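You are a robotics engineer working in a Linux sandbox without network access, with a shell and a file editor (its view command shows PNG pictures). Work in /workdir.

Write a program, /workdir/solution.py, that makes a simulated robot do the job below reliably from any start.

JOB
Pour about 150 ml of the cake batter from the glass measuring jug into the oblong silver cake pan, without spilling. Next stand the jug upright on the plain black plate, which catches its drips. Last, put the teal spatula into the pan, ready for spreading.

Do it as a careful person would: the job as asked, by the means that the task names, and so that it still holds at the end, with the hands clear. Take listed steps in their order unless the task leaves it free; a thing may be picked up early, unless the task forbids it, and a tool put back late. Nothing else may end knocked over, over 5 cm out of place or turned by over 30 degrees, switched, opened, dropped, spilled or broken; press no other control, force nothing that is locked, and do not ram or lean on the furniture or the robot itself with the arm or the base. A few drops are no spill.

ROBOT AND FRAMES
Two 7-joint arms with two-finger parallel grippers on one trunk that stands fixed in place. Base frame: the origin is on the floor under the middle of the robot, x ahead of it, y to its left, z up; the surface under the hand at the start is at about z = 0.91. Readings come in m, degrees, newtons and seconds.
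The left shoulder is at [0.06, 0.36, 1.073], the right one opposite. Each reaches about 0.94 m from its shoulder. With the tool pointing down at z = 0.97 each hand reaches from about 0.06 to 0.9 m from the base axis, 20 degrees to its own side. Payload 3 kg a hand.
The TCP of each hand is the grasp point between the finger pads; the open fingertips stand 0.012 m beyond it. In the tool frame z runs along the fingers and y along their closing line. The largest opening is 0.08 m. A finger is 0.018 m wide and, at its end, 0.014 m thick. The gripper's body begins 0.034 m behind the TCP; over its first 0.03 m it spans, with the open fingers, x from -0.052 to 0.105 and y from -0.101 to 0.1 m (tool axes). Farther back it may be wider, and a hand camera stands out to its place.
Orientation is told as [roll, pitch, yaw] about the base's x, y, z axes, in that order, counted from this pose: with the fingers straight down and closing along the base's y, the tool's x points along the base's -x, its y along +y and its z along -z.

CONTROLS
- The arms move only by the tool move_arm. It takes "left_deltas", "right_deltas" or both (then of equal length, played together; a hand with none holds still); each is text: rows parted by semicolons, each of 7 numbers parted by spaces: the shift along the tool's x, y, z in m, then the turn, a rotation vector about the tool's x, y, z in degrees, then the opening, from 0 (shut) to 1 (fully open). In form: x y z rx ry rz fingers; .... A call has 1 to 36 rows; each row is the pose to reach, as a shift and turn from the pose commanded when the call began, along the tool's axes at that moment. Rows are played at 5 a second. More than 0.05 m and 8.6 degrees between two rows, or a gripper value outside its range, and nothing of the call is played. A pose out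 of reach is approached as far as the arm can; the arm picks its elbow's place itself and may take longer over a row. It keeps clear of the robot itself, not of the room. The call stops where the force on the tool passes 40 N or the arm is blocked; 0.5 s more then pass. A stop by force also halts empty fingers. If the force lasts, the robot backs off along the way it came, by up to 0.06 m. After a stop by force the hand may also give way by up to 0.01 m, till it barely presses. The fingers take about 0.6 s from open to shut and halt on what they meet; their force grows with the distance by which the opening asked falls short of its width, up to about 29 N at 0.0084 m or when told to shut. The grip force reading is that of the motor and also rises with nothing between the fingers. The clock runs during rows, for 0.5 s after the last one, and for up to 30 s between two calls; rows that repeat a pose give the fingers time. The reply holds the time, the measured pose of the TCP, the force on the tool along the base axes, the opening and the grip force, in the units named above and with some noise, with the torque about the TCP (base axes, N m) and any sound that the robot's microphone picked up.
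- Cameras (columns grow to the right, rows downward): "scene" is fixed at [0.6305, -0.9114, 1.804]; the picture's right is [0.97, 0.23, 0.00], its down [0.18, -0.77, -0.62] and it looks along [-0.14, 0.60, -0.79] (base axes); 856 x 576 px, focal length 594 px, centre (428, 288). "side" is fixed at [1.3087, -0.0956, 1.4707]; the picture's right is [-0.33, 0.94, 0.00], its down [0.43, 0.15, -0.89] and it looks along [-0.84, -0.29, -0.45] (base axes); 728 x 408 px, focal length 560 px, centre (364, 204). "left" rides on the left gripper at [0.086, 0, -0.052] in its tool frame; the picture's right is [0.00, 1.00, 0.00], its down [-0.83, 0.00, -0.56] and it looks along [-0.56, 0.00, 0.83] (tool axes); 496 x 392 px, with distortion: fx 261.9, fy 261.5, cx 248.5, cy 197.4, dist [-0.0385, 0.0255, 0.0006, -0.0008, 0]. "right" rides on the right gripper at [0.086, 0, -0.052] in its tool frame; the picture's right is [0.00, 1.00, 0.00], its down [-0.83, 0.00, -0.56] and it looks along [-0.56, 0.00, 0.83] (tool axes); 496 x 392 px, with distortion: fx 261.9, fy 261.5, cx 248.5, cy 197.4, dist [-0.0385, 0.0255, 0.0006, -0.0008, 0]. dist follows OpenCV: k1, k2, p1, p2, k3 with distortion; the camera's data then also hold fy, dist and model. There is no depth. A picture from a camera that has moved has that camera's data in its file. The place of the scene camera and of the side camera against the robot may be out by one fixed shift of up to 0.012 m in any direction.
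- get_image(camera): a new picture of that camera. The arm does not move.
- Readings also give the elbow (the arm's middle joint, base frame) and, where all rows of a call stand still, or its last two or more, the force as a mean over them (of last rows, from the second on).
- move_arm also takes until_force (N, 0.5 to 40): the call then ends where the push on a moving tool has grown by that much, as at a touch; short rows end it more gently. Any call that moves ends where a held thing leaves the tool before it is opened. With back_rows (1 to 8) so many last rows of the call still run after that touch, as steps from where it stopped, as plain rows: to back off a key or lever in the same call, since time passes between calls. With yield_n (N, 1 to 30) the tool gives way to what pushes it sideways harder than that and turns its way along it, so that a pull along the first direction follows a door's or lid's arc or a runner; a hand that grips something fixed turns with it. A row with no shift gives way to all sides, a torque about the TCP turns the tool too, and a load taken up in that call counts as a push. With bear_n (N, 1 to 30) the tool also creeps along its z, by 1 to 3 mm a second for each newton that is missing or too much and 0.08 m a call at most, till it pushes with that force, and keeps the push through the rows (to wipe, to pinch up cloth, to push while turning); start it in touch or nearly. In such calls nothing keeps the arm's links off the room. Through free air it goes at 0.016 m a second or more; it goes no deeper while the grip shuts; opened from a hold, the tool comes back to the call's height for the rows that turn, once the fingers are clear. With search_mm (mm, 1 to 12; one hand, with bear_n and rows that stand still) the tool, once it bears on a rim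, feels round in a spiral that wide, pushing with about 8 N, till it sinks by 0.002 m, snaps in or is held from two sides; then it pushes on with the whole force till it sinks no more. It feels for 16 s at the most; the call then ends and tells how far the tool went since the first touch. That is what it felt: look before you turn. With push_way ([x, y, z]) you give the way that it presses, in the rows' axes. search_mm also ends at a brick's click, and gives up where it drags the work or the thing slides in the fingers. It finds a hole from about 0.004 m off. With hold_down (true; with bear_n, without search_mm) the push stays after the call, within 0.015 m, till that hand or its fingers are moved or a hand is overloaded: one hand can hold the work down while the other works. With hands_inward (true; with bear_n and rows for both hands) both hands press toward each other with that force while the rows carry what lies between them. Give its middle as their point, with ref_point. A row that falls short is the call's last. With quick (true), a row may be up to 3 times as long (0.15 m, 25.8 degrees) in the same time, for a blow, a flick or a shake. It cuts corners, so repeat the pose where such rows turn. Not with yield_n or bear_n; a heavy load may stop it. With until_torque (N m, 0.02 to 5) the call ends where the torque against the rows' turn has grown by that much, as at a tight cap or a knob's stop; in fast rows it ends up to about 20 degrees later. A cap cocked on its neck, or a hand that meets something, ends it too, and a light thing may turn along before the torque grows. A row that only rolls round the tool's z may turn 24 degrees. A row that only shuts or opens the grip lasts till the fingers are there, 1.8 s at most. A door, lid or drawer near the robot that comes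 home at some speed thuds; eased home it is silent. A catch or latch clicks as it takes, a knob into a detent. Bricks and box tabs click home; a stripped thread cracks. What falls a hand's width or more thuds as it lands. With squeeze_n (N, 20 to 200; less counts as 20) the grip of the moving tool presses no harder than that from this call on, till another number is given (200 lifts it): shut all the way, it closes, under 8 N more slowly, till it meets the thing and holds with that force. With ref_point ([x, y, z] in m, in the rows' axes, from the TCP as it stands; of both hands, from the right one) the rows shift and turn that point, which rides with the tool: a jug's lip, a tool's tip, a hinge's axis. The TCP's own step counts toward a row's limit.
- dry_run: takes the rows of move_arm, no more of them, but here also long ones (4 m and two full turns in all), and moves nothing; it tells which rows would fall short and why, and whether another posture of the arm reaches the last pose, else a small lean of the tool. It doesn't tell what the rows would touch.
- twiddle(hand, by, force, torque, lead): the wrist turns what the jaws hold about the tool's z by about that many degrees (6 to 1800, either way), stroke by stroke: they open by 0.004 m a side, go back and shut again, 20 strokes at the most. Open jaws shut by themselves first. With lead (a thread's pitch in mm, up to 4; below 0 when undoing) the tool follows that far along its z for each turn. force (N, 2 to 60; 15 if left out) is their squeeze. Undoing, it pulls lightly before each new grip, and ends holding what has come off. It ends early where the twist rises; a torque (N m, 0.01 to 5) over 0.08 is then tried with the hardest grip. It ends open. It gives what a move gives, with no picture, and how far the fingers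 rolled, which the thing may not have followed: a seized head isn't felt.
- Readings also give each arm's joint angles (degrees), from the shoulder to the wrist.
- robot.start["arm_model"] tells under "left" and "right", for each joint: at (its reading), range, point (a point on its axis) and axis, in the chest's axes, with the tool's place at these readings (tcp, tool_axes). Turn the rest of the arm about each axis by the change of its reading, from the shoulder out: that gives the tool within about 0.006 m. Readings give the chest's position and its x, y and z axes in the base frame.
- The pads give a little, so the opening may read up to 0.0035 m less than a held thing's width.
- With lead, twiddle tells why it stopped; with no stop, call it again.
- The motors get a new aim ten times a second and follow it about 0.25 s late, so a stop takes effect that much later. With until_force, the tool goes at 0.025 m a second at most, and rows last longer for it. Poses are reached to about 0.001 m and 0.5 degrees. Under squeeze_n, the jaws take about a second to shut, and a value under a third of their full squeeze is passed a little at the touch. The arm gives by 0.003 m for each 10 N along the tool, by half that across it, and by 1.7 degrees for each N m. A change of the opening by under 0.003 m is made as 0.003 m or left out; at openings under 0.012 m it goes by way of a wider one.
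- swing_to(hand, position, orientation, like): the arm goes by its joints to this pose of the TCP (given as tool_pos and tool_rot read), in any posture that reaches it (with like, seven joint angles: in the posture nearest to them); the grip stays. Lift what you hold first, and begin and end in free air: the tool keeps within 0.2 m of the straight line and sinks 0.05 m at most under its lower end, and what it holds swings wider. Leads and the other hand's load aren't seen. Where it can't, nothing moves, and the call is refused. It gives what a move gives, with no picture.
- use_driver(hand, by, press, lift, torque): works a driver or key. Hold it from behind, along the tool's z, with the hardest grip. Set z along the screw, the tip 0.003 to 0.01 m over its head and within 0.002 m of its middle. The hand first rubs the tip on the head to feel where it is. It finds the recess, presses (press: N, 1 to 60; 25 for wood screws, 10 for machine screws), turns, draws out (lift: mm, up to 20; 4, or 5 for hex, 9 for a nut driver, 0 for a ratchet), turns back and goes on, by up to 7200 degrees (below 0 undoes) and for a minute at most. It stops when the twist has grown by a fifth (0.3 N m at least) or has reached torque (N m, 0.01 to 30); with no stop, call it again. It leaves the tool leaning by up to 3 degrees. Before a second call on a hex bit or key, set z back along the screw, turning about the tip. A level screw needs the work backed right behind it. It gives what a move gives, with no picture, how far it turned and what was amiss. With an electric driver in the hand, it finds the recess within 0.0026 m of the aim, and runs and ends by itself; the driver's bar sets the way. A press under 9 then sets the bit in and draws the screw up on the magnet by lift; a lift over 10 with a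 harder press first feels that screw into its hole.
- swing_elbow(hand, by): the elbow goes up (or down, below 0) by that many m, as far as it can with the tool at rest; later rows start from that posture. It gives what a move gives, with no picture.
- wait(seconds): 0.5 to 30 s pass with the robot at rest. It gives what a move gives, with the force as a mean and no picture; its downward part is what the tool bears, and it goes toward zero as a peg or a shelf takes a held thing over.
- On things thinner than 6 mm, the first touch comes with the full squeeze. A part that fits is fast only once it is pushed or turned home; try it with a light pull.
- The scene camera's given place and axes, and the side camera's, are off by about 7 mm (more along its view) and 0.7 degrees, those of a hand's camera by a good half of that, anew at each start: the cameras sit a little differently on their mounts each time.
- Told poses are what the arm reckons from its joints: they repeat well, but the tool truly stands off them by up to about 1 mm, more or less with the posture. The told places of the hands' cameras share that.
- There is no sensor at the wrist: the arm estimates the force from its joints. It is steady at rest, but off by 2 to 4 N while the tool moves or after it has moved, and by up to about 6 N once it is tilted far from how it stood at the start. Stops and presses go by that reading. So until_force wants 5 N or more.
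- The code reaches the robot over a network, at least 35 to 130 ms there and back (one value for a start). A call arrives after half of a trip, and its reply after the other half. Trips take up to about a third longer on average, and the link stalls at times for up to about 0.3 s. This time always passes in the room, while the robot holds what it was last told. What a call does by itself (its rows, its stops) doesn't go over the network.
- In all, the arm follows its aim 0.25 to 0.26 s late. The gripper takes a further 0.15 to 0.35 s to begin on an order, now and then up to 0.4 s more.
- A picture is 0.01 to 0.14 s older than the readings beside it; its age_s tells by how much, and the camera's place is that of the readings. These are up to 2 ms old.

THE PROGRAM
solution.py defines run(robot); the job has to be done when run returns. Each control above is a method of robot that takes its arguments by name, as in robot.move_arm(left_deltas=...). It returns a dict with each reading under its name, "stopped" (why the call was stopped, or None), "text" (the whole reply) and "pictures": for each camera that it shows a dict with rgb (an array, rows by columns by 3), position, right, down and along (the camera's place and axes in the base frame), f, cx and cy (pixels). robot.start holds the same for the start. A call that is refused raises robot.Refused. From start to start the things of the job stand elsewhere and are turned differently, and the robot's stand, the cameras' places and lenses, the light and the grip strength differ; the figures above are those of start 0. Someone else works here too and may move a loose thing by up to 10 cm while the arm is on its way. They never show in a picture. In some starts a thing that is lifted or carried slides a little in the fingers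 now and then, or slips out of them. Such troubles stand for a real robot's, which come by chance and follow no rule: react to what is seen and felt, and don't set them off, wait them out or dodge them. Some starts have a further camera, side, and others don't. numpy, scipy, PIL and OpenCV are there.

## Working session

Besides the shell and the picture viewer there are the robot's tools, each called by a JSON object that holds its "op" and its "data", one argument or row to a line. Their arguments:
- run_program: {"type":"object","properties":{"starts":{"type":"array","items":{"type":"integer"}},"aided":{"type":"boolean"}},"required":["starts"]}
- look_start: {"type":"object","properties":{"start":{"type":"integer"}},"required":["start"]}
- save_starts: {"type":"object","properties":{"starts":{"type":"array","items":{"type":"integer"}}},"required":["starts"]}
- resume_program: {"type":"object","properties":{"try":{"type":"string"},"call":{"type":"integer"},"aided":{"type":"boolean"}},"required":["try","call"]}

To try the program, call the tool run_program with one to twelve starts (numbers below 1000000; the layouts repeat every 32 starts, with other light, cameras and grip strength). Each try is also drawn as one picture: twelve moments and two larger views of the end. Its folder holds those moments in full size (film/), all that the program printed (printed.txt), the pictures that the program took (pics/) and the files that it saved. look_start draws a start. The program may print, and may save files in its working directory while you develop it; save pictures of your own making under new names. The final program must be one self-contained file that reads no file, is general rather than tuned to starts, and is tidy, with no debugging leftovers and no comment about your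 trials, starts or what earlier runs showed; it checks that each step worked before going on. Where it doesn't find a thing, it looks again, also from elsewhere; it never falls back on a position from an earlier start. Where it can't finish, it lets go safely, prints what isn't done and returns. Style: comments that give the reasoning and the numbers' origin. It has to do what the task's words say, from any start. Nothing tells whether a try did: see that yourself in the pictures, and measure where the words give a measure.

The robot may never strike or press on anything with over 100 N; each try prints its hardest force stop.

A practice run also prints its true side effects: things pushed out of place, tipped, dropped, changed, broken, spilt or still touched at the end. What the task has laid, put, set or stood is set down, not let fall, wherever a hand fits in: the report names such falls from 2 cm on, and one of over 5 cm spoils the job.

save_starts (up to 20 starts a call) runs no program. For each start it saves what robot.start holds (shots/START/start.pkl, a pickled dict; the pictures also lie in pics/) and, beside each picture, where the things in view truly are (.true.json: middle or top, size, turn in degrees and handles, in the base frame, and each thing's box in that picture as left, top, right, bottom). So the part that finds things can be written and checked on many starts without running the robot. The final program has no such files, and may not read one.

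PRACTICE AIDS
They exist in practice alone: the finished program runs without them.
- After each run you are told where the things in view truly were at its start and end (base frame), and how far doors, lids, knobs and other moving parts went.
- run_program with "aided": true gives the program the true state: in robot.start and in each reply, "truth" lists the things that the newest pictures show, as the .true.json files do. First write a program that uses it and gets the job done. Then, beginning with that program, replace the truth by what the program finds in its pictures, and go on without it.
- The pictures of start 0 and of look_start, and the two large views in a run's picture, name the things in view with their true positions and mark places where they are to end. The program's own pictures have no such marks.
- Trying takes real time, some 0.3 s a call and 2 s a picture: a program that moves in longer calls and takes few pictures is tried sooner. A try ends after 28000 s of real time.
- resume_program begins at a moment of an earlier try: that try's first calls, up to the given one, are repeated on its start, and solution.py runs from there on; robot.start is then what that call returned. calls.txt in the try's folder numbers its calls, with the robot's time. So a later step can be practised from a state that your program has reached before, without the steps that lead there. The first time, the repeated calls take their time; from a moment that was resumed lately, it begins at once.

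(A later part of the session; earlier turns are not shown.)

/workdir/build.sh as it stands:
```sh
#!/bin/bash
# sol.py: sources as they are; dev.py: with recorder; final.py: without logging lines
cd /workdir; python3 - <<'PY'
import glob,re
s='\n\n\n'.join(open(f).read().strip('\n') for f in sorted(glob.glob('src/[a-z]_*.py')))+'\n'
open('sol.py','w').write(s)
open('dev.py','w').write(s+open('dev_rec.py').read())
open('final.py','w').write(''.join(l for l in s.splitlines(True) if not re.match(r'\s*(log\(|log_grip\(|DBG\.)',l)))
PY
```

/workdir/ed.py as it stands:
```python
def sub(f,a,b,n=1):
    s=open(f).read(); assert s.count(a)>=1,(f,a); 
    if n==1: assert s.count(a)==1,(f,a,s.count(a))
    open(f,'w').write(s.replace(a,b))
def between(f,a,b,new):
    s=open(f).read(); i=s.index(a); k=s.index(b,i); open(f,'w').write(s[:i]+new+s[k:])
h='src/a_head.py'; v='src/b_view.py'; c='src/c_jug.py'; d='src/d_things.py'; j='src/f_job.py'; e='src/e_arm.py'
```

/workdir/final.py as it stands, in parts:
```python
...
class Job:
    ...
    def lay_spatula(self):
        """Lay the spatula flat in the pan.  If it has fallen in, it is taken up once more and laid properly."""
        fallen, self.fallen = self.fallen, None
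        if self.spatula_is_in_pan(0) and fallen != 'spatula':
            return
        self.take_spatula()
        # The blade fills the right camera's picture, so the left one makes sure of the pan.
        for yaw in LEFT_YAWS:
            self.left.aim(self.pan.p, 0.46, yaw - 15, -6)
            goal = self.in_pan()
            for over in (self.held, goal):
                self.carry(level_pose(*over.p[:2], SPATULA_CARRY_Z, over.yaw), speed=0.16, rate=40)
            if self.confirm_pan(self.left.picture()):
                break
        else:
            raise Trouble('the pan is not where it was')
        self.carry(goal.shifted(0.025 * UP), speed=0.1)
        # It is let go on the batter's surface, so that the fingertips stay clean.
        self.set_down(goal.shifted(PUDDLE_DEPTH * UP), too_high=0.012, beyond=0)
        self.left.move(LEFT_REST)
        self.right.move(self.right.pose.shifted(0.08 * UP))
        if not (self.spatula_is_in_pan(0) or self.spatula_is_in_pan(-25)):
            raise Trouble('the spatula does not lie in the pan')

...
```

View /workdir/pics/v.png

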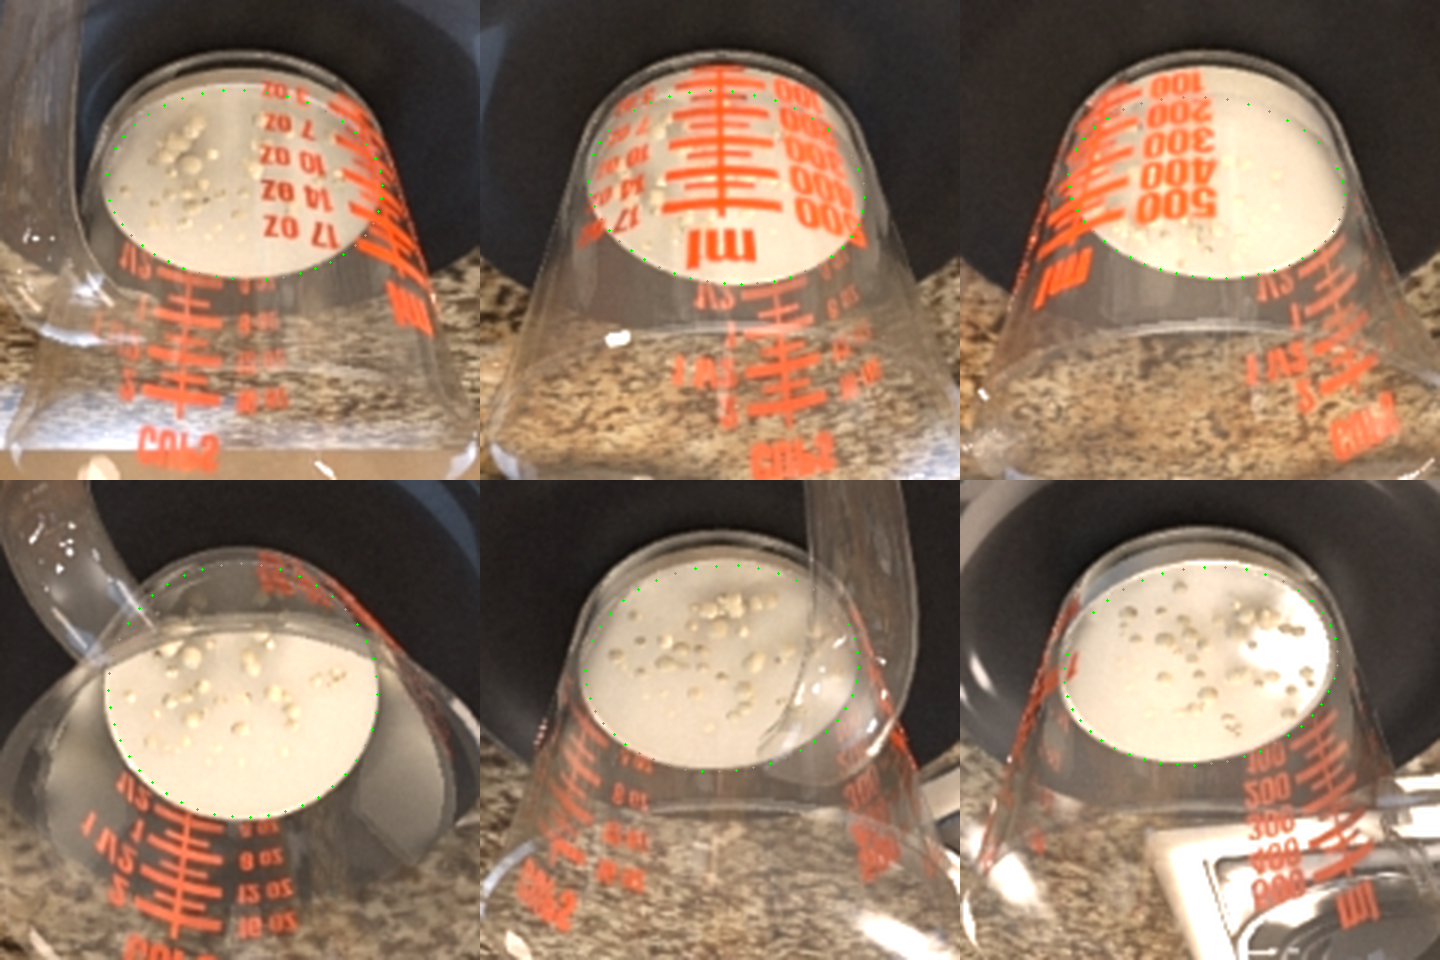

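```bash
cd /workdir && cat > tidy3.py <<'EOF'
from ed import *
sub(j,'''        # It is let go on the batter's surface, so that the fingertips stay clean.
''','''        # It is let go on the batter's surface, so that the fingers don't dip into the batter with it.
''')
EOF
python3 tidy3.py && ./build.sh && cp final.py solution.py && awk 'length>120 {print FILENAME": "FNR}' final.py; grep -n "log(\|DBG\|truth\|open(\|pickle" solution.py; sed -n '/^SHOULDER/,$p' solution.py | sed -n '1,330p'
```

```text
97:        self.light = np.log(blur(self.rgb[..., 0], 0.7) + 15)
469:        green = np.log(blur(view.rgb[..., 1], 0.6) + 15)
SHOULDER = np.array([0.06, -0.36, 1.073])       # the right one, from the task
LEFT_REST = tool_pose((0.40, 0.22, 1.30))       # out of the right arm's way
LEFT_YAWS = (-35, -50, -25, -35)                # from there it sees the pan past the right hand
# Spots to look over the counter from 0.5 m, and the hand's yaw for each.  Together they cover its reach.
OVERVIEWS = [((0.64, -0.33), 0), ((0.88, -0.44), 0), ((0.70, -0.20), -25), ((0.55, -0.42), 0), ((0.60, -0.05), 20)]
# The outline of the gripper's body, in tool axes: a bar along the closing line, and the camera.
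HAND = np.array([(x, y, 0) for x in (-0.04, 0.04) for y in np.linspace(-0.1, 0.1, 9)] + [(0.105, 0, 0)])

# The jug is wider than the fingers open, and it swings in a grip on its handle.  So its wall is pinched,
# as near the handle as the fingers fit, where it stays on top while the jug is tipped.
PINCH_BEARING = 34.0
SLIDE_LIMIT = 0.010                 # a third of the wall that is between the fingers
MOVED = 0.007                       # more than two close views of a thing that stands still differ by
WIDTHS = {'jug': (0.002, 0.012), 'spatula': (0.007, 0.032)}     # about the 4 mm wall and the 14 mm handle
CARRY_Z = PAN_RIM_Z + 0.045         # of the jug's foot; it clears the rim even if it slides to the fingertips
POUR_SPOT = np.array([-0.055, 0.0, PUDDLE_Z])   # in the pan's frame; the puddle stays 20 mm off the walls
POUR_HEADING = -110.0               # of the spout: toward the robot's right, where the wrist can tip farthest
READY_TILT = 35.0                   # nothing runs yet; a half-full jug begins to pour at about 50 degrees

BALANCE_X = 0.025                   # on the spatula; gripped elsewhere, it swings down in the fingers
SPATULA_CARRY_Z = 1.046             # it clears the pan's rim even if it slides 10 mm and tips 15 degrees
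SPATULA_SLANT = 23.0                # at this angle it lies flat on the pan's floor of 0.304 by 0.202 m


def pouring(spot, tilt):
    """The jug's pose with its lip over the spot and its lowest point 25 mm above the pan's rim."""
    R = turn('z', POUR_HEADING) @ turn('y', tilt)
    foot = R @ ((JUG_OUTER, 0, 0) - JUG_LIP)
    return Pose(np.r_[spot[:2], PAN_RIM_Z + 0.025 - min(foot[2], 0)] - R @ JUG_LIP, R)


def strains_wrist(tool):
    """Whether the pose takes the right wrist to within 15 degrees of the end of its turn."""
    return abs(tool_yaw(tool) - MID_YAW) > 150


def hand_fits(tool, pan):
    """Whether the hand comes down to this pose 5 mm clear of the pan's rim and the foot of its wall."""
    rim, outward = PAN_RIM.outline(200)
    x, y, z = (tool.inverse() @ pan)(np.r_[rim, rim - 0.017 * outward - PAN_DEPTH * UP]).T
    # Bar, camera and fingers as boxes in tool axes, each with the margin added.
    bar, camera = (abs(x) < 0.045) & (abs(y) < 0.105), (abs(x - 0.07) < 0.04) & (abs(y) < 0.03)
    fingers = (abs(x) < 0.018) & (abs(y) < 0.04)
    return not np.any(((bar | camera) & (z < -0.029)) | (fingers & (z < 0.022)))


class Job:
    def __init__(self, robot):
        self.robot, self.right, self.left = robot, Arm(robot, 'right'), Arm(robot, 'left')
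        self.overviews = list(OVERVIEWS)
        self.pan = self.plate = self.jug = None         # where they were last seen or left
        self.depth = 0.04                               # of the batter in the jug; a first guess
        self.puddle, self.radius = POUR_SPOT, 0.0       # of the batter in the pan, in the pan's frame
        self.load = self.grip = self.home = None        # what is held, the tool's pose on it, where it stood
        self.pinch = None                               # how the jug sits in the fingers
        self.blocked_bearing = None                     # the side of the handle where a pinch has failed
        self.fallen = None                              # what has slipped out of the fingers
        self.spot, self.tilt = None, 0.0                # where the jug's lip is kept over, and its tilt

    def search(self, name, find):
        """Look over the counter from one place after another, till the thing shows."""
        self.right.opening = 0.0
        for spot, yaw in self.overviews:
            found = find(self.right.look(np.r_[spot, COUNTER_Z], 0.5, yaw))
            if found is not None:
                return found
        raise Trouble(f'the {name} is nowhere to be seen')

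    def confirm_pan(self, view):
        """The pan as the left camera sees it, if it still stands where it was.  Else its new place is noted."""
        view.hide(self.right.pose(np.r_[HAND - (0, 0, 0.034), HAND - (0, 0, 0.12)]))
        pan = find_pan(view, self.pan)
        # This camera isn't calibrated; from 0.4 m its error on the mount stays under 15 mm and 4 degrees.
        if pan is None or (apart(pan, self.pan) < 0.015 and angle_between(pan, self.pan) < 4):
            return pan
        self.pan = level_pose(*pan.p[:2], PAN_RIM_Z, pan.yaw)
        self.left.move(LEFT_REST)
        return None

    # ---- holding things

    @property
    def held(self):
        return self.right.pose @ self.grip.inverse()

    def close_on(self, name):
        """Shut the fingers, and check by their opening that they have met the thing."""
        self.right.set_fingers(0.0)
        if not WIDTHS[name][0] < self.right.width < WIDTHS[name][1]:
            raise Trouble(f'the fingers did not close on the {name}')

    def feel_hold(self):
        if self.right.width < WIDTHS[self.load][0]:
            self.fallen, self.load = self.load, None
            raise Trouble(f'the {self.fallen} has slipped out of the fingers')

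    def carry(self, goal, speed=0.14, rate=36.0, slide_limit=np.inf):
        """Take what is held to the goal, in legs of about 3 s with a check of the hold after each."""
        for _ in range(8):
            path = self.right.path(goal @ self.grip, speed, rate, self.grip.inverse().p)
            leg = path if len(path) < 22 else path[:15]
            stopped = self.right.play(leg)
            self.feel_hold()
            if self.load == 'jug' and self.held.tilt < 12:
                bearing, slide, twist = self.pinch.follow(self.right.picture(), self.depth)
                self.grip = jug_grip(bearing, slide, twist)
                if slide > slide_limit:
                    raise Trouble('the jug has slid too far in the fingers')
            if self.right.is_at(path[-1]):
                return
            # The robot also stops when the held thing merely slides; that is no reason to give up.
            if not self.right.is_at(leg[-1]) and 'held' not in str(stopped):
                break
        raise Trouble(f'the {self.load} did not get there ({stopped or "out of reach"})')

    def let_go(self, opening):
        """Open the fingers and draw them straight out."""
        self.right.set_fingers(opening)
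        self.load = None
        self.right.play(self.right.path(self.right.pose @ Pose((0, 0, -0.06)), speed=0.08))

    def set_down(self, goal, too_high=np.inf, beyond=0.02):
        """Lower what is held till it rests, or till it is that far beyond the goal, and let it go."""
        if self.right.touch_down(goal @ self.grip, 0.004, beyond) > too_high:
            raise Trouble(f'something is under the {self.load}')
        if self.load == 'jug':
            self.jug = level_pose(*self.held.p[:2], goal.p[2], self.held.yaw)
        self.let_go(0.04 if self.load == 'jug' else 0.03)

    # ---- taking the jug

    def measure_jug(self):
        """Find the jug from afar, then measure it in four close views, which also calibrate the camera."""
        batter = self.search('jug', lambda view: find_batter(view, self.pan, self.depth))
        self.right.opening = OPEN
        views = [self.right.look(batter.p + 0.02 * UP, 0.28, yaw, pitch)
                 for yaw, pitch in ((45, 0), (0, 25), (-20, -15), (-75, -5))]
        mount, misfit = calibrate_mount(views, batter.p)
        # The specks are found to a fraction of the plan's 1 mm cell, so a larger misfit means false matches.
        if misfit < 0.001:
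            self.right.mount = mount
        for view in views:
            view.correct(self.right.mount)
        ground = PLATE_WELL_Z if apart(batter, self.plate) < 0.06 else COUNTER_Z
        jug, depth, match = find_jug(views, (*batter.p[:2], ground), self.depth)
        if match < PRINT_SHOWS:
            raise Trouble('the jug is not where it seemed to be')
        self.jug, self.depth = jug, depth
        return jug

    def take_jug(self):
        """Pinch the jug's wall beside the handle and lift it, with a look before and after the fingers shut."""
        jug = self.measure_jug()

        def drawback(bearing):
            # Toward the pan nothing stands as high as the hand.  The wrist's range and an earlier touch weigh more.
            tool = jug @ jug_grip(bearing)
            spread = np.linalg.norm((tool(HAND) - self.pan.p)[:, :2], axis=1).max()
            return spread + 2 * strains_wrist(tool) + (bearing == self.blocked_bearing)

        bearing = min(-PINCH_BEARING, PINCH_BEARING, key=drawback)
        tool = jug @ jug_grip(bearing)
        above = tool @ Pose((0, 0, -0.07))
        self.right.opening = 0.04
        self.right.move(above.shifted(0.04 * UP))
        self.right.move(above)
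        seen, match = refit_jug([self.right.picture()], jug, self.depth)
        if match < PRINT_SHOWS or apart(seen, jug) > MOVED:
            raise Trouble('the jug was moved')
        if self.right.play(self.right.path(tool, speed=0.025), until_force=10) or not self.right.is_at(tool):
            self.blocked_bearing = bearing
            raise Trouble('the way to the jug is not free')
        self.close_on('jug')
        self.pinch = Pinch(self.right.picture(), bearing, self.depth)
        # This close the fingers hide much of the print, so it matches less well than from afar.
        if self.pinch.match < 0.2 or abs(self.pinch.error[0]) > 7:
            self.blocked_bearing = bearing
            raise Trouble('the jug does not sit in the fingers as it should')
        self.load, self.grip, self.home = 'jug', jug_grip(bearing), jug
        self.carry(jug.shifted(0.015 * UP), speed=0.03, slide_limit=SLIDE_LIMIT)
        self.carry(level_pose(*jug.p[:2], CARRY_Z, jug.yaw), speed=0.08, slide_limit=SLIDE_LIMIT)

    # ---- pouring

    def over_pan(self):
        """The upright jug's pose before and after the pour: its spout is over the pan, where drips belong."""
        return level_pose(*(self.pan.p[:2] + (-0.1, -0.03)), CARRY_Z, POUR_HEADING)

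    def tip(self, tilt, rate):
        """Tip the jug about its lip."""
        tilts = np.linspace(self.tilt, tilt, int(abs(tilt - self.tilt) / rate / ROW_TIME) + 2)[1:]
        stopped = self.right.play([pouring(self.spot, t) @ self.grip for t in tilts])
        self.tilt = self.held.tilt if stopped else tilt
        self.feel_hold()

    def see_puddle(self, view, pan):
        """Bring the puddle's measure up to date.  Gives whether it shows."""
        middle, radius, share = measure_puddle(view, pan(self.puddle), self.radius)
        # The stream hides part of the edge, but less than 40 %; a disc under 8 mm may be a mere glint.
        shows = share > 0.6 and radius > 0.008
        if shows:
            self.puddle, self.radius = pan.inverse()(middle), radius
        return shows

    def let_run(self, pan, blind_tilt):
        """Tip on till the wanted amount is as good as in the pan, or the puddle can't be followed.
        If no puddle has shown by blind_tilt, the jug is tipped back, to be watched from another side."""
        self.tip(45, 10)        # just short of where it begins to run
        times, amounts, unseen = [], [], 0
        while self.tilt < 110 and len(times) < 100:
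            unseen = 0 if self.see_puddle(self.left.picture(), pan) else unseen + 1
            times, amounts = times + [self.right.reply['time']], amounts + [puddle_ml(self.radius)]
            flow = (amounts[-1] - amounts[-3:][0]) / max(times[-1] - times[-3:][0], 0.5)
            # About a second's flow and 2.5 ml still arrive while the jug is tipped back.
            if amounts[-1] + flow + 2.5 > WANTED_ML or (unseen > 1 and (self.radius or self.tilt > blind_tilt)):
                break
            # The flow (ml/s) is eased off toward the end.  0.4 degrees a step make up for the sinking level.
            wanted = np.clip((WANTED_ML - amounts[-1]) / 5, 2.5, 10)
            self.tip(self.tilt + np.clip(0.4 + 0.3 * (wanted - flow), -2, 2), 12)
        self.tip(READY_TILT, 30)
        self.robot.wait(seconds=1)

    def pour(self):
        """The right hand tips the jug while the left hand's camera measures the puddle that grows in the pan."""
        self.left.move(LEFT_REST)
        self.pan = self.search('pan', find_pan)
        self.plate = self.search('plate', find_plate)
        self.take_jug()
        total = volume(self.depth) + puddle_ml(self.radius)
        self.carry(self.over_pan(), slide_limit=SLIDE_LIMIT)
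        for rounds, yaw in enumerate(LEFT_YAWS):
            self.spot = self.pan(self.puddle)
            self.carry(pouring(self.spot, READY_TILT), rate=25)
            self.tilt = READY_TILT
            view = self.left.look(self.spot, 0.40, yaw, -6)
            pan = self.confirm_pan(view)
            if pan is None:
                continue
            self.see_puddle(view, pan)
            if puddle_ml(self.radius) < ENOUGH_ML:
                # By 64 degrees a jug that holds 200 ml has begun to pour; later rounds allow for less.
                self.let_run(pan, 64 + 4 * rounds)
            shows = self.see_puddle(self.left.picture(), pan)
            self.depth = batter_depth(total - puddle_ml(self.radius))
            if shows and puddle_ml(self.radius) > ENOUGH_ML:
                print(f'Poured {puddle_ml(self.radius):.0f} ml.')
                self.left.move(LEFT_REST)
                self.right_jug()
                return
        raise Trouble(f'only {puddle_ml(self.radius):.0f} ml show in the pan')

    def right_jug(self):
        """Bring the jug upright again."""
        self.carry(self.over_pan())
        self.tilt = 0.0

    # ---- standing the jug on the plate

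    def by_plate(self, offset):
        """The jug's pose at an offset (away from the shoulder, sideways, up) from the plate's middle.  The
        plate can lie at the very end of the arm's reach, so the jug is held from the shoulder's side."""
        frame = level_pose(*self.plate.p[:2], PLATE_WELL_Z, heading(self.plate.p - SHOULDER))
        return frame @ level_pose(*offset, 180 - heading(self.grip.p))

    def plate_behind(self, view, jug, needed=PLATE_SURE):
        """The plate, looked for round a jug that may hide part of it."""
        view.hide(batter_body(jug, self.depth))
        return find_plate(view, (jug.p, 0.3), needed)

    def aim_at_plate(self):
        """Look at the plate past the jug, then bring the jug close over it.  Gives where it is to stand."""
        for height in (CARRY_Z - PLATE_WELL_Z, 0.2):
            self.carry(self.by_plate((-0.08, -0.015, height)))
            plate = self.plate_behind(self.right.picture(), self.held)
            if plate is not None:
                break
        else:
            raise Trouble('the plate is not where it was')
        self.plate = plate
        # Out of reach, the jug may stand 18 mm short and still on the flat of the plate, and go in leaning.
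        for short, lean in ((0, 0), (0.006, 0), (0.012, 0), (0.012, 1.5), (0.014, 3), (0.016, 5), (0.018, 8)):
            goal = self.by_plate((-short, 0, JUG_OUTER * np.sin(np.radians(lean))))
            sideways = turn('z', heading(plate.p - SHOULDER))[:, 1]
            goal = Pose(goal.p, Rotation.from_rotvec(-lean * sideways, degrees=True).as_matrix() @ goal.R)
            if self.right.reaches(goal.shifted(0.04 * UP) @ self.grip):
                break
        self.carry(goal.shifted(0.03 * UP))
        return goal

    def jug_is_on_plate(self):
        self.right.opening = OPEN
        for yaw, pitch in ((0, 20), (-30, -10), (25, 0)):
            view = self.right.look(self.jug.p + 0.04 * UP, 0.3, yaw, pitch)
            jug, match = refit_jug([view], self.jug, self.depth)
            plate = self.plate_behind(view, jug, PLATE_LIKELY)
            # Within 30 mm of the middle the jug's foot is on the plate's flat.
            if match > PRINT_SHOWS and plate is not None and apart(jug, plate) < 0.03:
                return True
        return False

    def stand_jug(self):
        """Set the jug down on the plate.  If it had to be put down before, it is taken up again."""
        if self.load is None:
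            self.plate = self.search('plate', lambda view: self.plate_behind(view, self.jug))
            self.take_jug()
        goal = self.aim_at_plate()
        # From here the jug hides most of the plate, but enough shows to tell whether it has been moved.
        plate = self.plate_behind(self.right.picture(), self.held, PLATE_LIKELY)
        if plate is None or apart(plate, self.plate) > 0.02:
            goal = self.aim_at_plate()
        self.set_down(goal, too_high=0.008)
        self.right.move(self.right.pose.shifted((-0.05, 0, 0.05)))
        if not self.jug_is_on_plate():
            raise Trouble('the jug does not stand on the plate')

    # ---- the spatula

    def measure_spatula(self):
        """Its pose, and the tool's axes on it.  After a fall it may lean on the pan, so it is seen from two sides."""
        rough = self.search('spatula', find_spatula)
        # The camera goes on the blade's side, unless the wrist can't turn so.
        axes = min(turn('z', 180) @ TOOL_DOWN, TOOL_DOWN, key=lambda R: strains_wrist(rough @ Pose(R=R)))
        self.right.opening = 0.03
        views = [self.right.look(rough((BALANCE_X, side, 0)), 0.28, tool_yaw(rough @ Pose(R=axes)), 28)
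                 for side in (-0.06, 0.06)]
        fits = [find_spatula(view, rough.p[2]) for view in views]
        spatula = place_spatula(views, fits) if all(fits) else None
        if spatula is None or not -0.01 < spatula(SPATULA_ENDS)[:, 2].min() - COUNTER_Z < 0.09:
            raise Trouble('the spatula is not where it seemed to be')
        # Within the two views' error of the counter, it lies flat on it.
```

{"op": "run_program", "data": {
  "starts": [20,21,22,23,24,25],
  "aided": false
}}

```text
start 20: the program ran to its end; ended at 168 s after 169 calls; force stops 0; side effects: none; picture: runs/031_start20/film.png
truly, at the start (base frame, m): glass measuring jug middle [0.526, -0.34, 0.965], turned -26.0 degrees; oblong cake pan middle [0.615, -0.082, 0.953], turned 93.0 degrees; side plate middle [0.851, -0.41, 0.92], turned 51.0 degrees; teal spatula middle [0.367, -0.345, 0.915], turned 89.0 degrees; beater eject button middle [0.374, -0.595, 1.064], slid to -0.0 (shut 0.0, open 0.004); hand mixer speed slider middle [0.405, -0.593, 1.065], slid to 0.0 (shut 0.0, open 0.012); hand mixer middle [0.37, -0.604, 0.985], turned 94.0 degrees; milk pan middle [0.69, 0.215, 0.973], turned -135.0 degrees
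truly, at the end (base frame, m): glass measuring jug middle [0.837, -0.42, 0.971], turned 30.0 degrees; oblong cake pan middle [0.615, -0.082, 0.953], turned 93.0 degrees; side plate middle [0.851, -0.41, 0.92], turned 51.0 degrees; teal spatula middle [0.609, -0.092, 0.934], turned 153.0 degrees; far left burner knob middle [0.485, 0.419, 0.926], turned to 0.0 degrees (shut 0.0, open 200.0)
truly, parts that move: beater eject button slides from 0 (shut) to 4 (open) mm: -0 at the start, -0 to -0 on the way, -0 at the end; hand mixer speed slider slides from 0 (shut) to 12 (open) mm: 0 at the start, 0 to 0 on the way, 0 at the end; far left burner knob turns from 0 (shut) to 200 (open) degrees: 0 at the start, 0 to 0 on the way, 0 at the end; stand mixer whisk turns from 0 (shut) to 360 (open) degrees: 0 at the start, 0 to 0 on the way, 0 at the end; top peninsula drawer slides from 0 (shut) to 475 (open) mm: 0 at the start, 0 to 0 on the way, 0 at the end; oven temperature dial turns from 0 (shut) to 260 (open) degrees: 0 at the start, 0 to 0 on the way, 0 at the end; second peninsula drawer slides from 0 (shut) to 475 (open) mm: 0 at the start, 0 to 0 on the way, 0 at the end
Poured 149 ml.
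All done.

start 21: the program ran to its end; ended at 166 s after 158 calls; force stops 0; side effects: none; picture: runs/031_start21/film.png
truly, at the start (base frame, m): glass measuring jug middle [0.568, -0.407, 0.965], turned 67.0 degrees; oblong cake pan middle [0.665, -0.082, 0.953], turned 93.0 degrees; side plate middle [0.83, -0.463, 0.92], turned 98.0 degrees; teal spatula middle [0.42, -0.322, 0.915], turned 93.0 degrees; beater eject button middle [0.424, -0.595, 1.064], slid to -0.0 (shut 0.0, open 0.004); hand mixer speed slider middle [0.455, -0.593, 1.065], slid to 0.0 (shut 0.0, open 0.012); hand mixer middle [0.42, -0.604, 0.985], turned 94.0 degrees
truly, at the end (base frame, m): glass measuring jug middle [0.814, -0.471, 0.971], turned 26.0 degrees; oblong cake pan middle [0.665, -0.082, 0.953], turned 93.0 degrees; side plate middle [0.83, -0.463, 0.92], turned 98.0 degrees; teal spatula middle [0.661, -0.03, 0.933], turned -168.0 degrees; far left burner knob middle [0.535, 0.419, 0.926], turned to 0.0 degrees (shut 0.0, open 200.0)
truly, parts that move: beater eject button slides from 0 (shut) to 4 (open) mm: -0 at the start, -0 to -0 on the way, -0 at the end; hand mixer speed slider slides from 0 (shut) to 12 (open) mm: 0 at the start, 0 to 0 on the way, 0 at the end; far left burner knob turns from 0 (shut) to 200 (open) degrees: 0 at the start, 0 to 0 on the way, 0 at the end; stand mixer whisk turns from 0 (shut) to 360 (open) degrees: 0 at the start, 0 to 0 on the way, 0 at the end; top peninsula drawer slides from 0 (shut) to 475 (open) mm: 0 at the start, 0 to 0 on the way, 0 at the end; second peninsula drawer slides from 0 (shut) to 475 (open) mm: 0 at the start, 0 to 0 on the way, 0 at the end
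Poured 150 ml.
All done.

start 22: the program ran to its end; ended at 161 s after 155 calls; force stops 0; side effects: none; picture: runs/031_start22/film.png
truly, at the start (base frame, m): glass measuring jug middle [0.524, -0.458, 0.965], turned 15.0 degrees; oblong cake pan middle [0.615, -0.182, 0.953], turned 93.0 degrees; side plate middle [0.813, -0.522, 0.92], turned -63.0 degrees; teal spatula middle [0.367, -0.444, 0.915], turned 89.0 degrees; hand mixer speed slider middle [0.405, -0.692, 1.065], slid to 0.0 (shut 0.0, open 0.012); beater eject button middle [0.374, -0.695, 1.064], slid to -0.0 (shut 0.0, open 0.004); hand mixer middle [0.37, -0.704, 0.985], turned 95.0 degrees; stand mixer whisk middle [0.69, -0.897, 1.314], turned to 0.0 degrees (shut 0.0, open 360.0); measuring spoon middle [0.466, -0.778, 0.929], turned -65.0 degrees
truly, at the end (base frame, m): glass measuring jug middle [0.797, -0.529, 0.971], turned 22.0 degrees; oblong cake pan middle [0.615, -0.182, 0.953], turned 93.0 degrees; side plate middle [0.813, -0.522, 0.92], turned -63.0 degrees; teal spatula middle [0.617, -0.19, 0.933], turned 160.0 degrees; far left burner knob middle [0.485, 0.319, 0.926], turned to 0.0 degrees (shut 0.0, open 200.0); far right burner knob middle [0.583, 0.319, 0.926], turned to 0.0 degrees (shut 0.0, open 200.0)
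truly, parts that move: hand mixer speed slider slides from 0 (shut) to 12 (open) mm: 0 at the start, 0 to 0 on the way, 0 at the end; beater eject button slides from 0 (shut) to 4 (open) mm: -0 at the start, -0 to -0 on the way, -0 at the end; stand mixer whisk turns from 0 (shut) to 360 (open) degrees: 0 at the start, 0 to 0 on the way, 0 at the end; far left burner knob turns from 0 (shut) to 200 (open) degrees: 0 at the start, 0 to 0 on the way, 0 at the end; far right burner knob turns from 0 (shut) to 200 (open) degrees: 0 at the start, 0 to 0 on the way, 0 at the end; top peninsula drawer slides from 0 (shut) to 475 (open) mm: 0 at the start, 0 to 0 on the way, 0 at the end; second peninsula drawer slides from 0 (shut) to 475 (open) mm: 0 at the start, 0 to 0 on the way, 0 at the end
Poured 152 ml.
All done.

start 23: the program ran to its end; ended at 159 s after 171 calls; force stops 0; side effects: none; picture: runs/031_start23/film.png
truly, at the start (base frame, m): glass measuring jug middle [0.614, -0.447, 0.965], turned 177.0 degrees; oblong cake pan middle [0.715, -0.082, 0.953], turned 93.0 degrees; side plate middle [0.95, -0.411, 0.92], turned -131.0 degrees; teal spatula middle [0.467, -0.345, 0.915], turned 89.0 degrees; beater eject button middle [0.474, -0.595, 1.064], slid to -0.0 (shut 0.0, open 0.004); hand mixer speed slider middle [0.505, -0.593, 1.065], slid to 0.0 (shut 0.0, open 0.012); hand mixer middle [0.47, -0.604, 0.985], turned 94.0 degrees
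truly, at the end (base frame, m): glass measuring jug middle [0.923, -0.399, 0.971], turned -37.0 degrees; oblong cake pan middle [0.715, -0.082, 0.953], turned 93.0 degrees; side plate middle [0.95, -0.411, 0.92], turned -131.0 degrees; teal spatula middle [0.712, -0.099, 0.933], turned 154.0 degrees
truly, parts that move: beater eject button slides from 0 (shut) to 4 (open) mm: -0 at the start, -0 to -0 on the way, -0 at the end; hand mixer speed slider slides from 0 (shut) to 12 (open) mm: 0 at the start, 0 to 0 on the way, 0 at the end; stand mixer whisk turns from 0 (shut) to 360 (open) degrees: 0 at the start, 0 to 0 on the way, 0 at the end; far right burner knob turns from 0 (shut) to 200 (open) degrees: 0 at the start, 0 to 0 on the way, 0 at the end; far left burner knob turns from 0 (shut) to 200 (open) degrees: 0 at the start, 0 to 0 on the way, 0 at the end; near right burner knob turns from 0 (shut) to 200 (open) degrees: 0 at the start, 0 to 0 on the way, 0 at the end; top peninsula drawer slides from 0 (shut) to 475 (open) mm: 0 at the start, 0 to 0 on the way, 0 at the end; second peninsula drawer slides from 0 (shut) to 475 (open) mm: 0 at the start, 0 to 0 on the way, 0 at the end
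Poured 149 ml.
All done.

start 24: the program ran to its end; ended at 192 s after 171 calls; force stops 0; side effects: none; picture: runs/031_start24/film.png
truly, at the start (base frame, m): glass measuring jug middle [0.516, -0.396, 0.965], turned 112.0 degrees; oblong cake pan middle [0.615, -0.132, 0.953], turned 93.0 degrees; side plate middle [0.818, -0.476, 0.92], turned 137.0 degrees; teal spatula middle [0.367, -0.395, 0.915], turned 89.0 degrees; hand mixer speed slider middle [0.405, -0.643, 1.065], slid to 0.0 (shut 0.0, open 0.012); beater eject button middle [0.374, -0.645, 1.064], slid to -0.0 (shut 0.0, open 0.004); hand mixer middle [0.37, -0.654, 0.985], turned 94.0 degrees; milk pan middle [0.69, 0.165, 0.973], turned -135.0 degrees; stand mixer whisk middle [0.69, -0.847, 1.314], turned to 0.0 degrees (shut 0.0, open 360.0); measuring spoon middle [0.466, -0.729, 0.929], turned -65.0 degrees
truly, at the end (base frame, m): glass measuring jug middle [0.801, -0.485, 0.971], turned 25.0 degrees; oblong cake pan middle [0.617, -0.132, 0.953], turned 94.0 degrees; side plate middle [0.818, -0.476, 0.92], turned 137.0 degrees; teal spatula middle [0.632, -0.143, 0.933], turned 159.0 degrees; far left burner knob middle [0.485, 0.369, 0.926], turned to 0.0 degrees (shut 0.0, open 200.0); far right burner knob middle [0.583, 0.369, 0.926], turned to 0.0 degrees (shut 0.0, open 200.0)
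truly, parts that move: hand mixer speed slider slides from 0 (shut) to 12 (open) mm: 0 at the start, 0 to 0 on the way, 0 at the end; beater eject button slides from 0 (shut) to 4 (open) mm: -0 at the start, -0 to -0 on the way, -0 at the end; stand mixer whisk turns from 0 (shut) to 360 (open) degrees: 0 at the start, 0 to 0 on the way, 0 at the end; far left burner knob turns from 0 (shut) to 200 (open) degrees: 0 at the start, 0 to 0 on the way, 0 at the end; far right burner knob turns from 0 (shut) to 200 (open) degrees: 0 at the start, 0 to 0 on the way, 0 at the end; oven temperature dial turns from 0 (shut) to 260 (open) degrees: 0 at the start, 0 to 0 on the way, 0 at the end; top peninsula drawer slides from 0 (shut) to 475 (open) mm: 0 at the start, 0 to 0 on the way, 0 at the end; second peninsula drawer slides from 0 (shut) to 475 (open) mm: 0 at the start, 0 to 0 on the way, 0 at the end
Poured 150 ml.
All done.

start 25: the program ran to its end; ended at 224 s after 213 calls; force stops 0; side effects: none; picture: runs/031_start25/film.png
truly, at the start (base frame, m): glass measuring jug middle [0.518, -0.457, 0.965], turned 2.0 degrees; oblong cake pan middle [0.615, -0.082, 0.953], turned 93.0 degrees; side plate middle [0.858, -0.439, 0.92], turned -154.0 degrees; teal spatula middle [0.366, -0.306, 0.915], turned 95.0 degrees; hand mixer speed slider middle [0.405, -0.592, 1.065], slid to 0.0 (shut 0.0, open 0.012); beater eject button middle [0.374, -0.595, 1.064], slid to -0.0 (shut 0.0, open 0.004); hand mixer middle [0.37, -0.604, 0.985], turned 95.0 degrees; measuring spoon middle [0.466, -0.678, 0.929], turned -65.0 degrees; stand mixer whisk middle [0.69, -0.797, 1.314], turned to 0.0 degrees (shut 0.0, open 360.0); ornate teaspoon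 middle [0.455, -0.741, 0.931], turned -25.0 degrees
truly, at the end (base frame, m): glass measuring jug middle [0.843, -0.446, 0.971], turned 28.0 degrees; oblong cake pan middle [0.615, -0.082, 0.953], turned 93.0 degrees; side plate middle [0.858, -0.439, 0.92], turned -154.0 degrees; teal spatula middle [0.617, -0.09, 0.933], turned 160.0 degrees; far left burner knob middle [0.485, 0.419, 0.926], turned to 0.0 degrees (shut 0.0, open 200.0)
truly, parts that move: hand mixer speed slider slides from 0 (shut) to 12 (open) mm: 0 at the start, 0 to 0 on the way, 0 at the end; beater eject button slides from 0 (shut) to 4 (open) mm: -0 at the start, -0 to -0 on the way, -0 at the end; stand mixer whisk turns from 0 (shut) to 360 (open) degrees: 0 at the start, 0 to 0 on the way, 0 at the end; far left burner knob turns from 0 (shut) to 200 (open) degrees: 0 at the start, 0 to 0 on the way, 0 at the end; oven temperature dial turns from 0 (shut) to 260 (open) degrees: 0 at the start, 0 to 0 on the way, 0 at the end; top peninsula drawer slides from 0 (shut) to 475 (open) mm: 0 at the start, 0 to 0 on the way, 0 at the end; second peninsula drawer slides from 0 (shut) to 475 (open) mm: 0 at the start, 0 to 0 on the way, 0 at the end
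Trouble: the jug has slipped out of the fingers.
Poured 149 ml.
All done.
```

View /workdir/runs/031_start21/film.png

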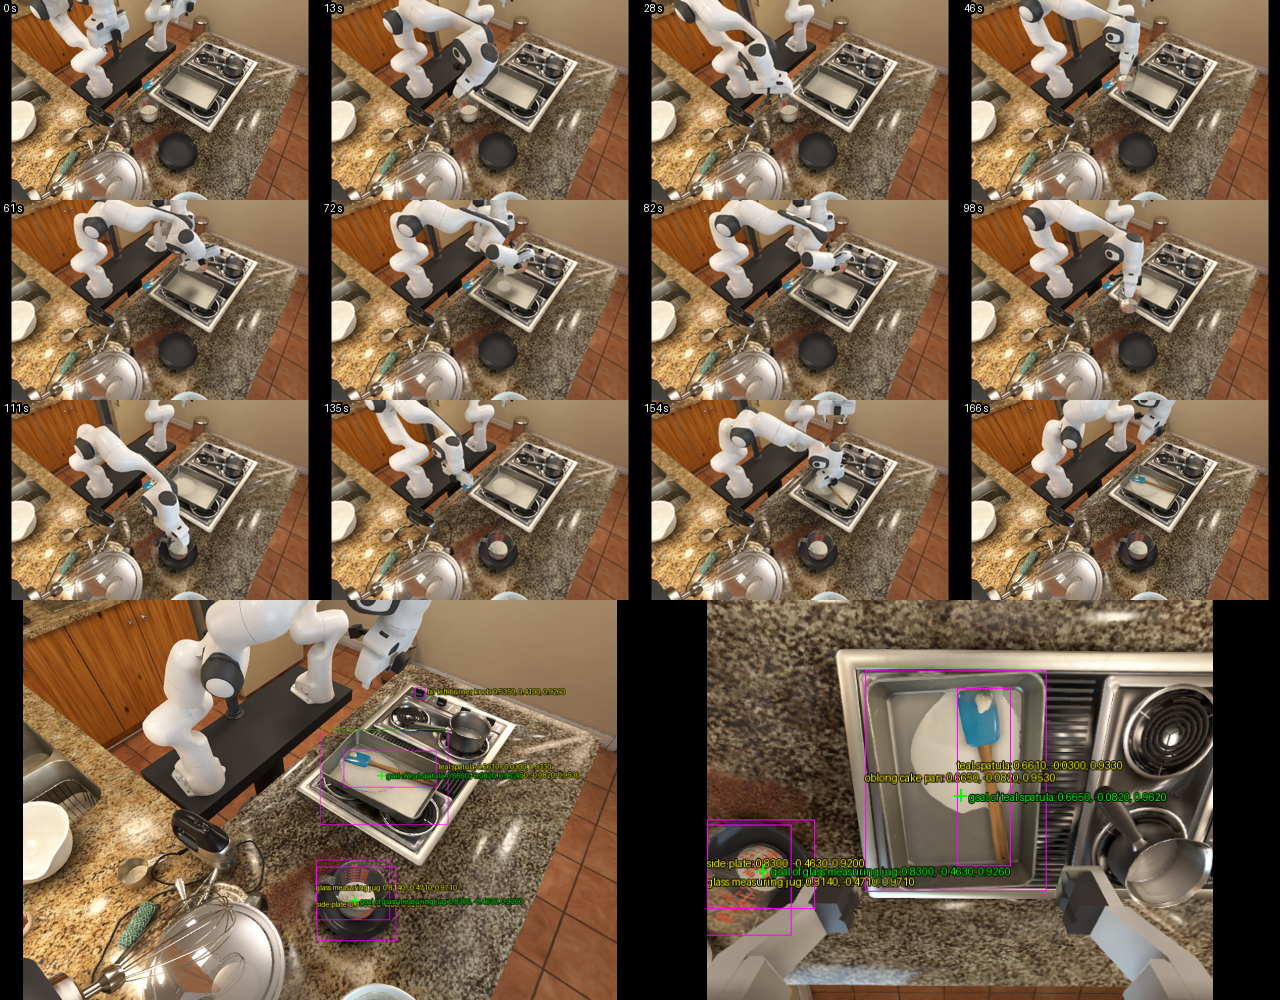

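View /workdir/runs/031_start24/film.png

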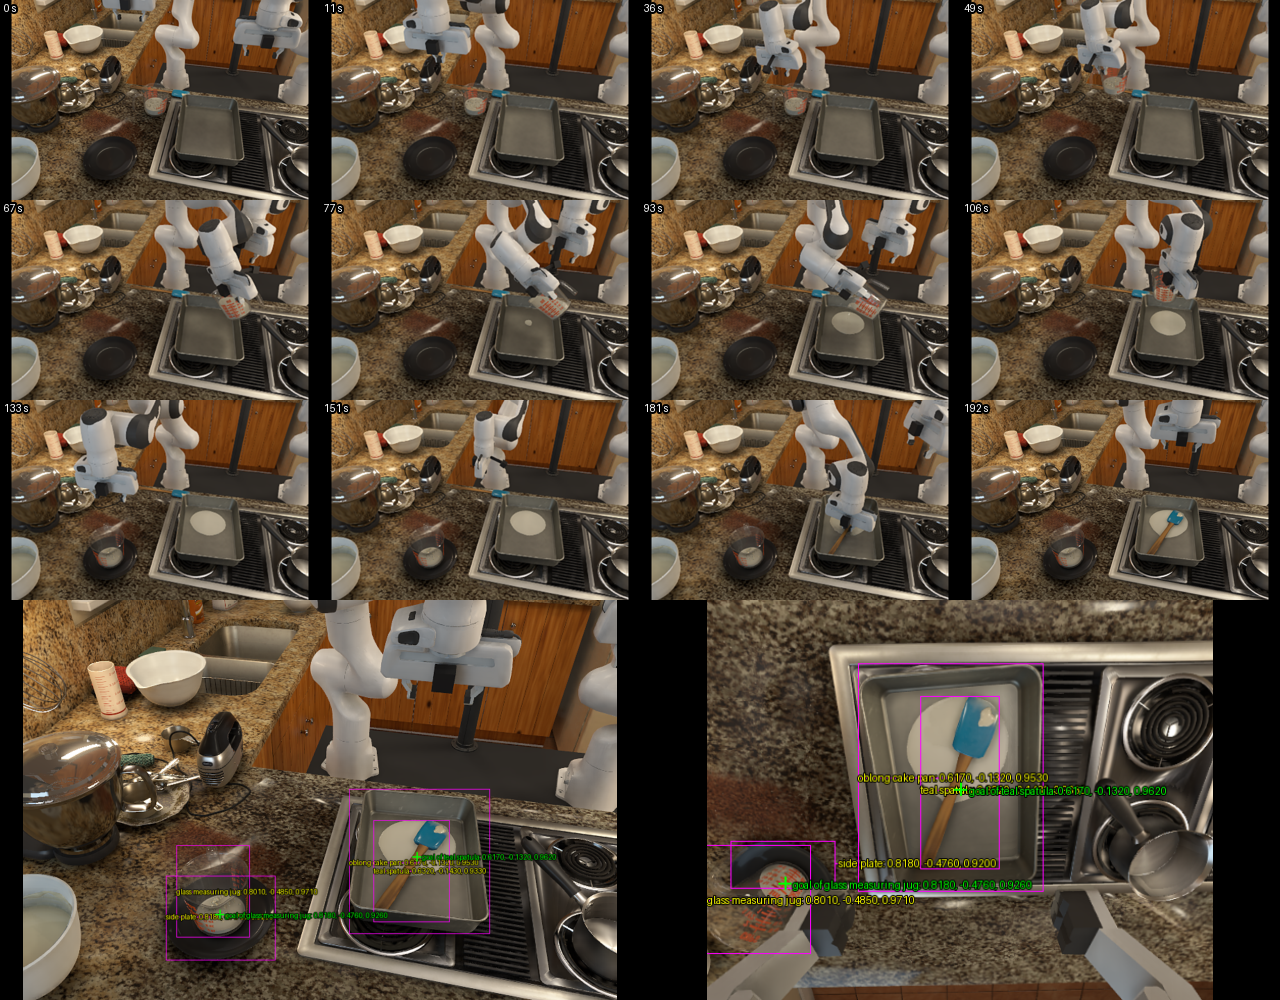

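View /workdir/runs/031_start25/film.png

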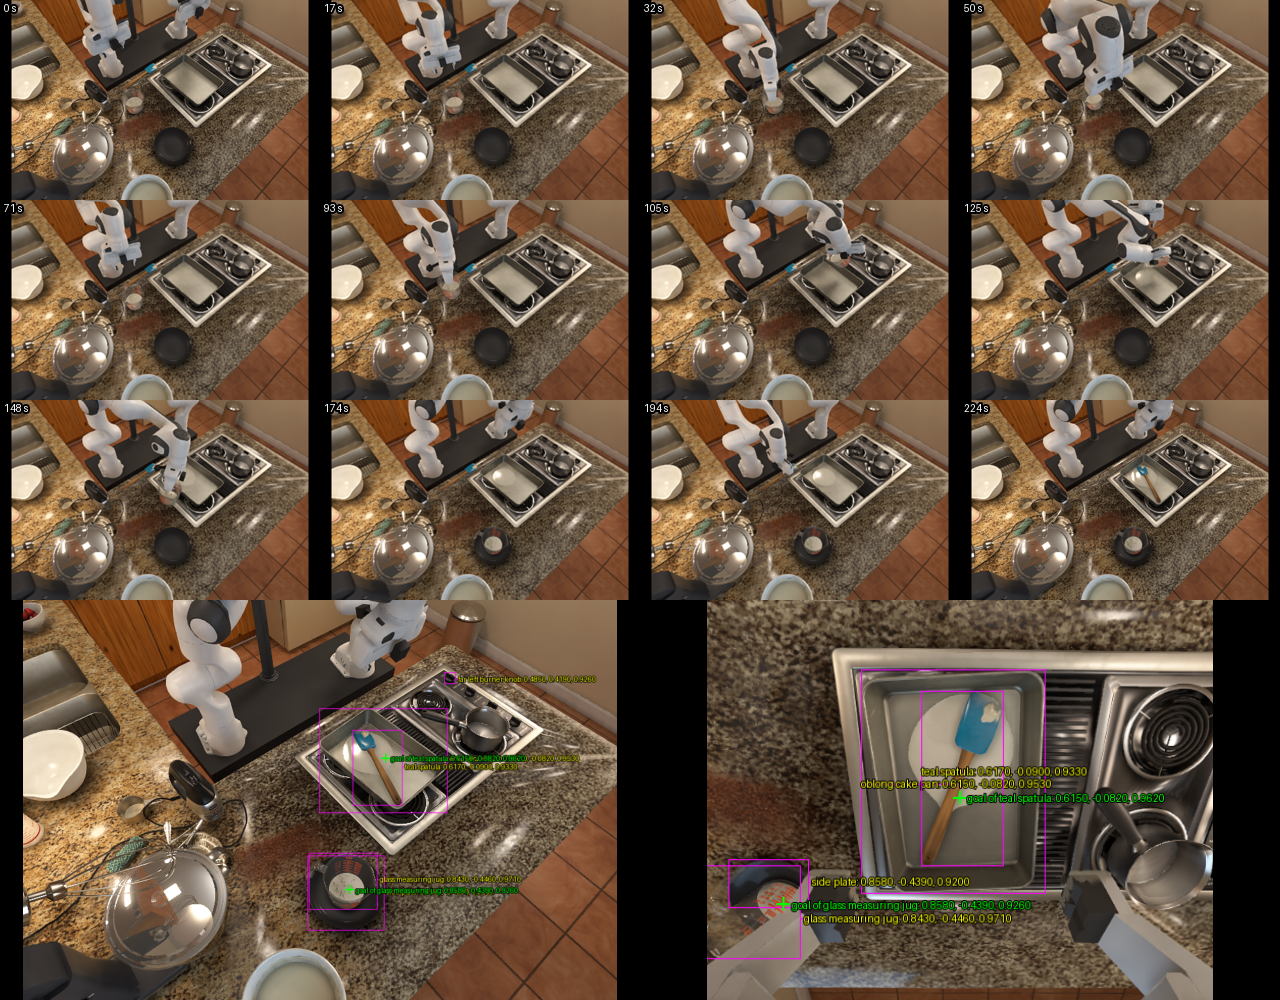

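```bash
cd /workdir; cp solution.py final_031.py; ls runs/031_start21 runs/031_start21/pics | head -30; ls runs/031_start21/pics | wc -l; tail -40 runs/031_start21/calls.txt | tr '\n' ';'; echo; tail -45 runs/031_start24/calls.txt | tr '\n' ';'; echo; sed -n 20,60p runs/031_start25/calls.txt | tr '\n' ';'
```

```text
runs/031_start21:
calls.txt
film
film.png
pics
printed.txt
solution.py

runs/031_start21/pics:
000_left.json
000_left.png
000_right.json
000_right.png
000_scene.json
000_scene.png
000_side.json
000_side.png
004_right.json
004_right.png
008_right.json
008_right.png
011_right.json
011_right.png
014_right.json
014_right.png
018_right.json
018_right.png
021_right.json
021_right.png
025_right.json
122
119 115.6 s dry_run;120 115.6 s dry_run;121 119.0 s move_arm;122 119.1 s get_image;123 119.4 s dry_run;124 119.5 s dry_run;125 122.6 s move_arm;126 122.6 s get_image;127 124.5 s dry_run;128 126.6 s move_arm;129 126.7 s get_image;130 127.4 s dry_run;131 130.8 s move_arm;132 130.8 s get_image;133 130.9 s dry_run;134 132.5 s move_arm;135 132.5 s get_image;136 135.5 s move_arm;137 136.7 s move_arm;138 136.7 s get_image;139 138.2 s move_arm;140 140.7 s move_arm;141 141.4 s move_arm;142 143.4 s move_arm;143 143.4 s dry_run;144 145.8 s move_arm;145 147.6 s move_arm;146 150.8 s move_arm;147 150.8 s get_image;148 153.8 s move_arm;149 156.2 s move_arm;150 157.0 s move_arm;151 159.1 s move_arm;152 160.7 s move_arm;153 162.9 s move_arm;154 164.0 s move_arm;155 164.1 s dry_run;156 164.1 s dry_run;157 166.1 s move_arm;158 166.2 s get_image;
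127 129.5 s dry_run;128 129.6 s dry_run;129 133.0 s move_arm;130 133.2 s get_image;131 133.7 s dry_run;132 136.7 s move_arm;133 136.8 s get_image;134 138.9 s dry_run;135 140.9 s move_arm;136 141.0 s get_image;137 141.9 s dry_run;138 145.5 s move_arm;139 145.7 s get_image;140 145.8 s dry_run;141 147.4 s move_arm;142 147.6 s get_image;143 150.6 s move_arm;144 151.9 s move_arm;145 152.0 s get_image;146 153.5 s move_arm;147 156.0 s move_arm;148 156.8 s move_arm;149 159.0 s move_arm;150 159.2 s dry_run;151 161.6 s move_arm;152 163.4 s move_arm;153 166.9 s move_arm;154 167.0 s get_image;155 170.6 s move_arm;156 170.7 s dry_run;157 173.6 s move_arm;158 174.4 s move_arm;159 175.2 s move_arm;160 175.4 s get_image;161 178.5 s move_arm;162 180.9 s move_arm;163 181.8 s move_arm;164 184.0 s move_arm;165 185.7 s move_arm;166 188.3 s move_arm;167 189.5 s move_arm;168 189.7 s dry_run;169 189.8 s dry_run;170 191.8 s move_arm;171 191.9 s get_image;
20 16.8 s dry_run;21 19.7 s move_arm;22 19.8 s get_image;23 27.1 s move_arm;24 27.9 s move_arm;25 28.0 s get_image;26 32.2 s move_arm;27 34.4 s move_arm;28 34.5 s get_image;29 36.4 s move_arm;30 36.5 s get_image;31 39.4 s move_arm;32 40.2 s move_arm;33 42.4 s move_arm;34 44.0 s move_arm;35 45.3 s move_arm;36 46.1 s move_arm;37 46.2 s dry_run;38 46.3 s dry_run;39 46.4 s dry_run;40 46.5 s dry_run;41 49.3 s move_arm;42 49.4 s get_image;43 50.5 s dry_run;44 50.6 s dry_run;45 53.0 s move_arm;46 53.1 s get_image;47 54.2 s dry_run;48 54.3 s dry_run;49 54.4 s dry_run;50 54.4 s dry_run;51 56.9 s move_arm;52 56.9 s get_image;53 57.1 s dry_run;54 57.2 s dry_run;55 57.3 s dry_run;56 57.4 s dry_run;57 58.5 s move_arm;58 58.5 s get_image;59 58.9 s dry_run;60 59.0 s dry_run;
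```

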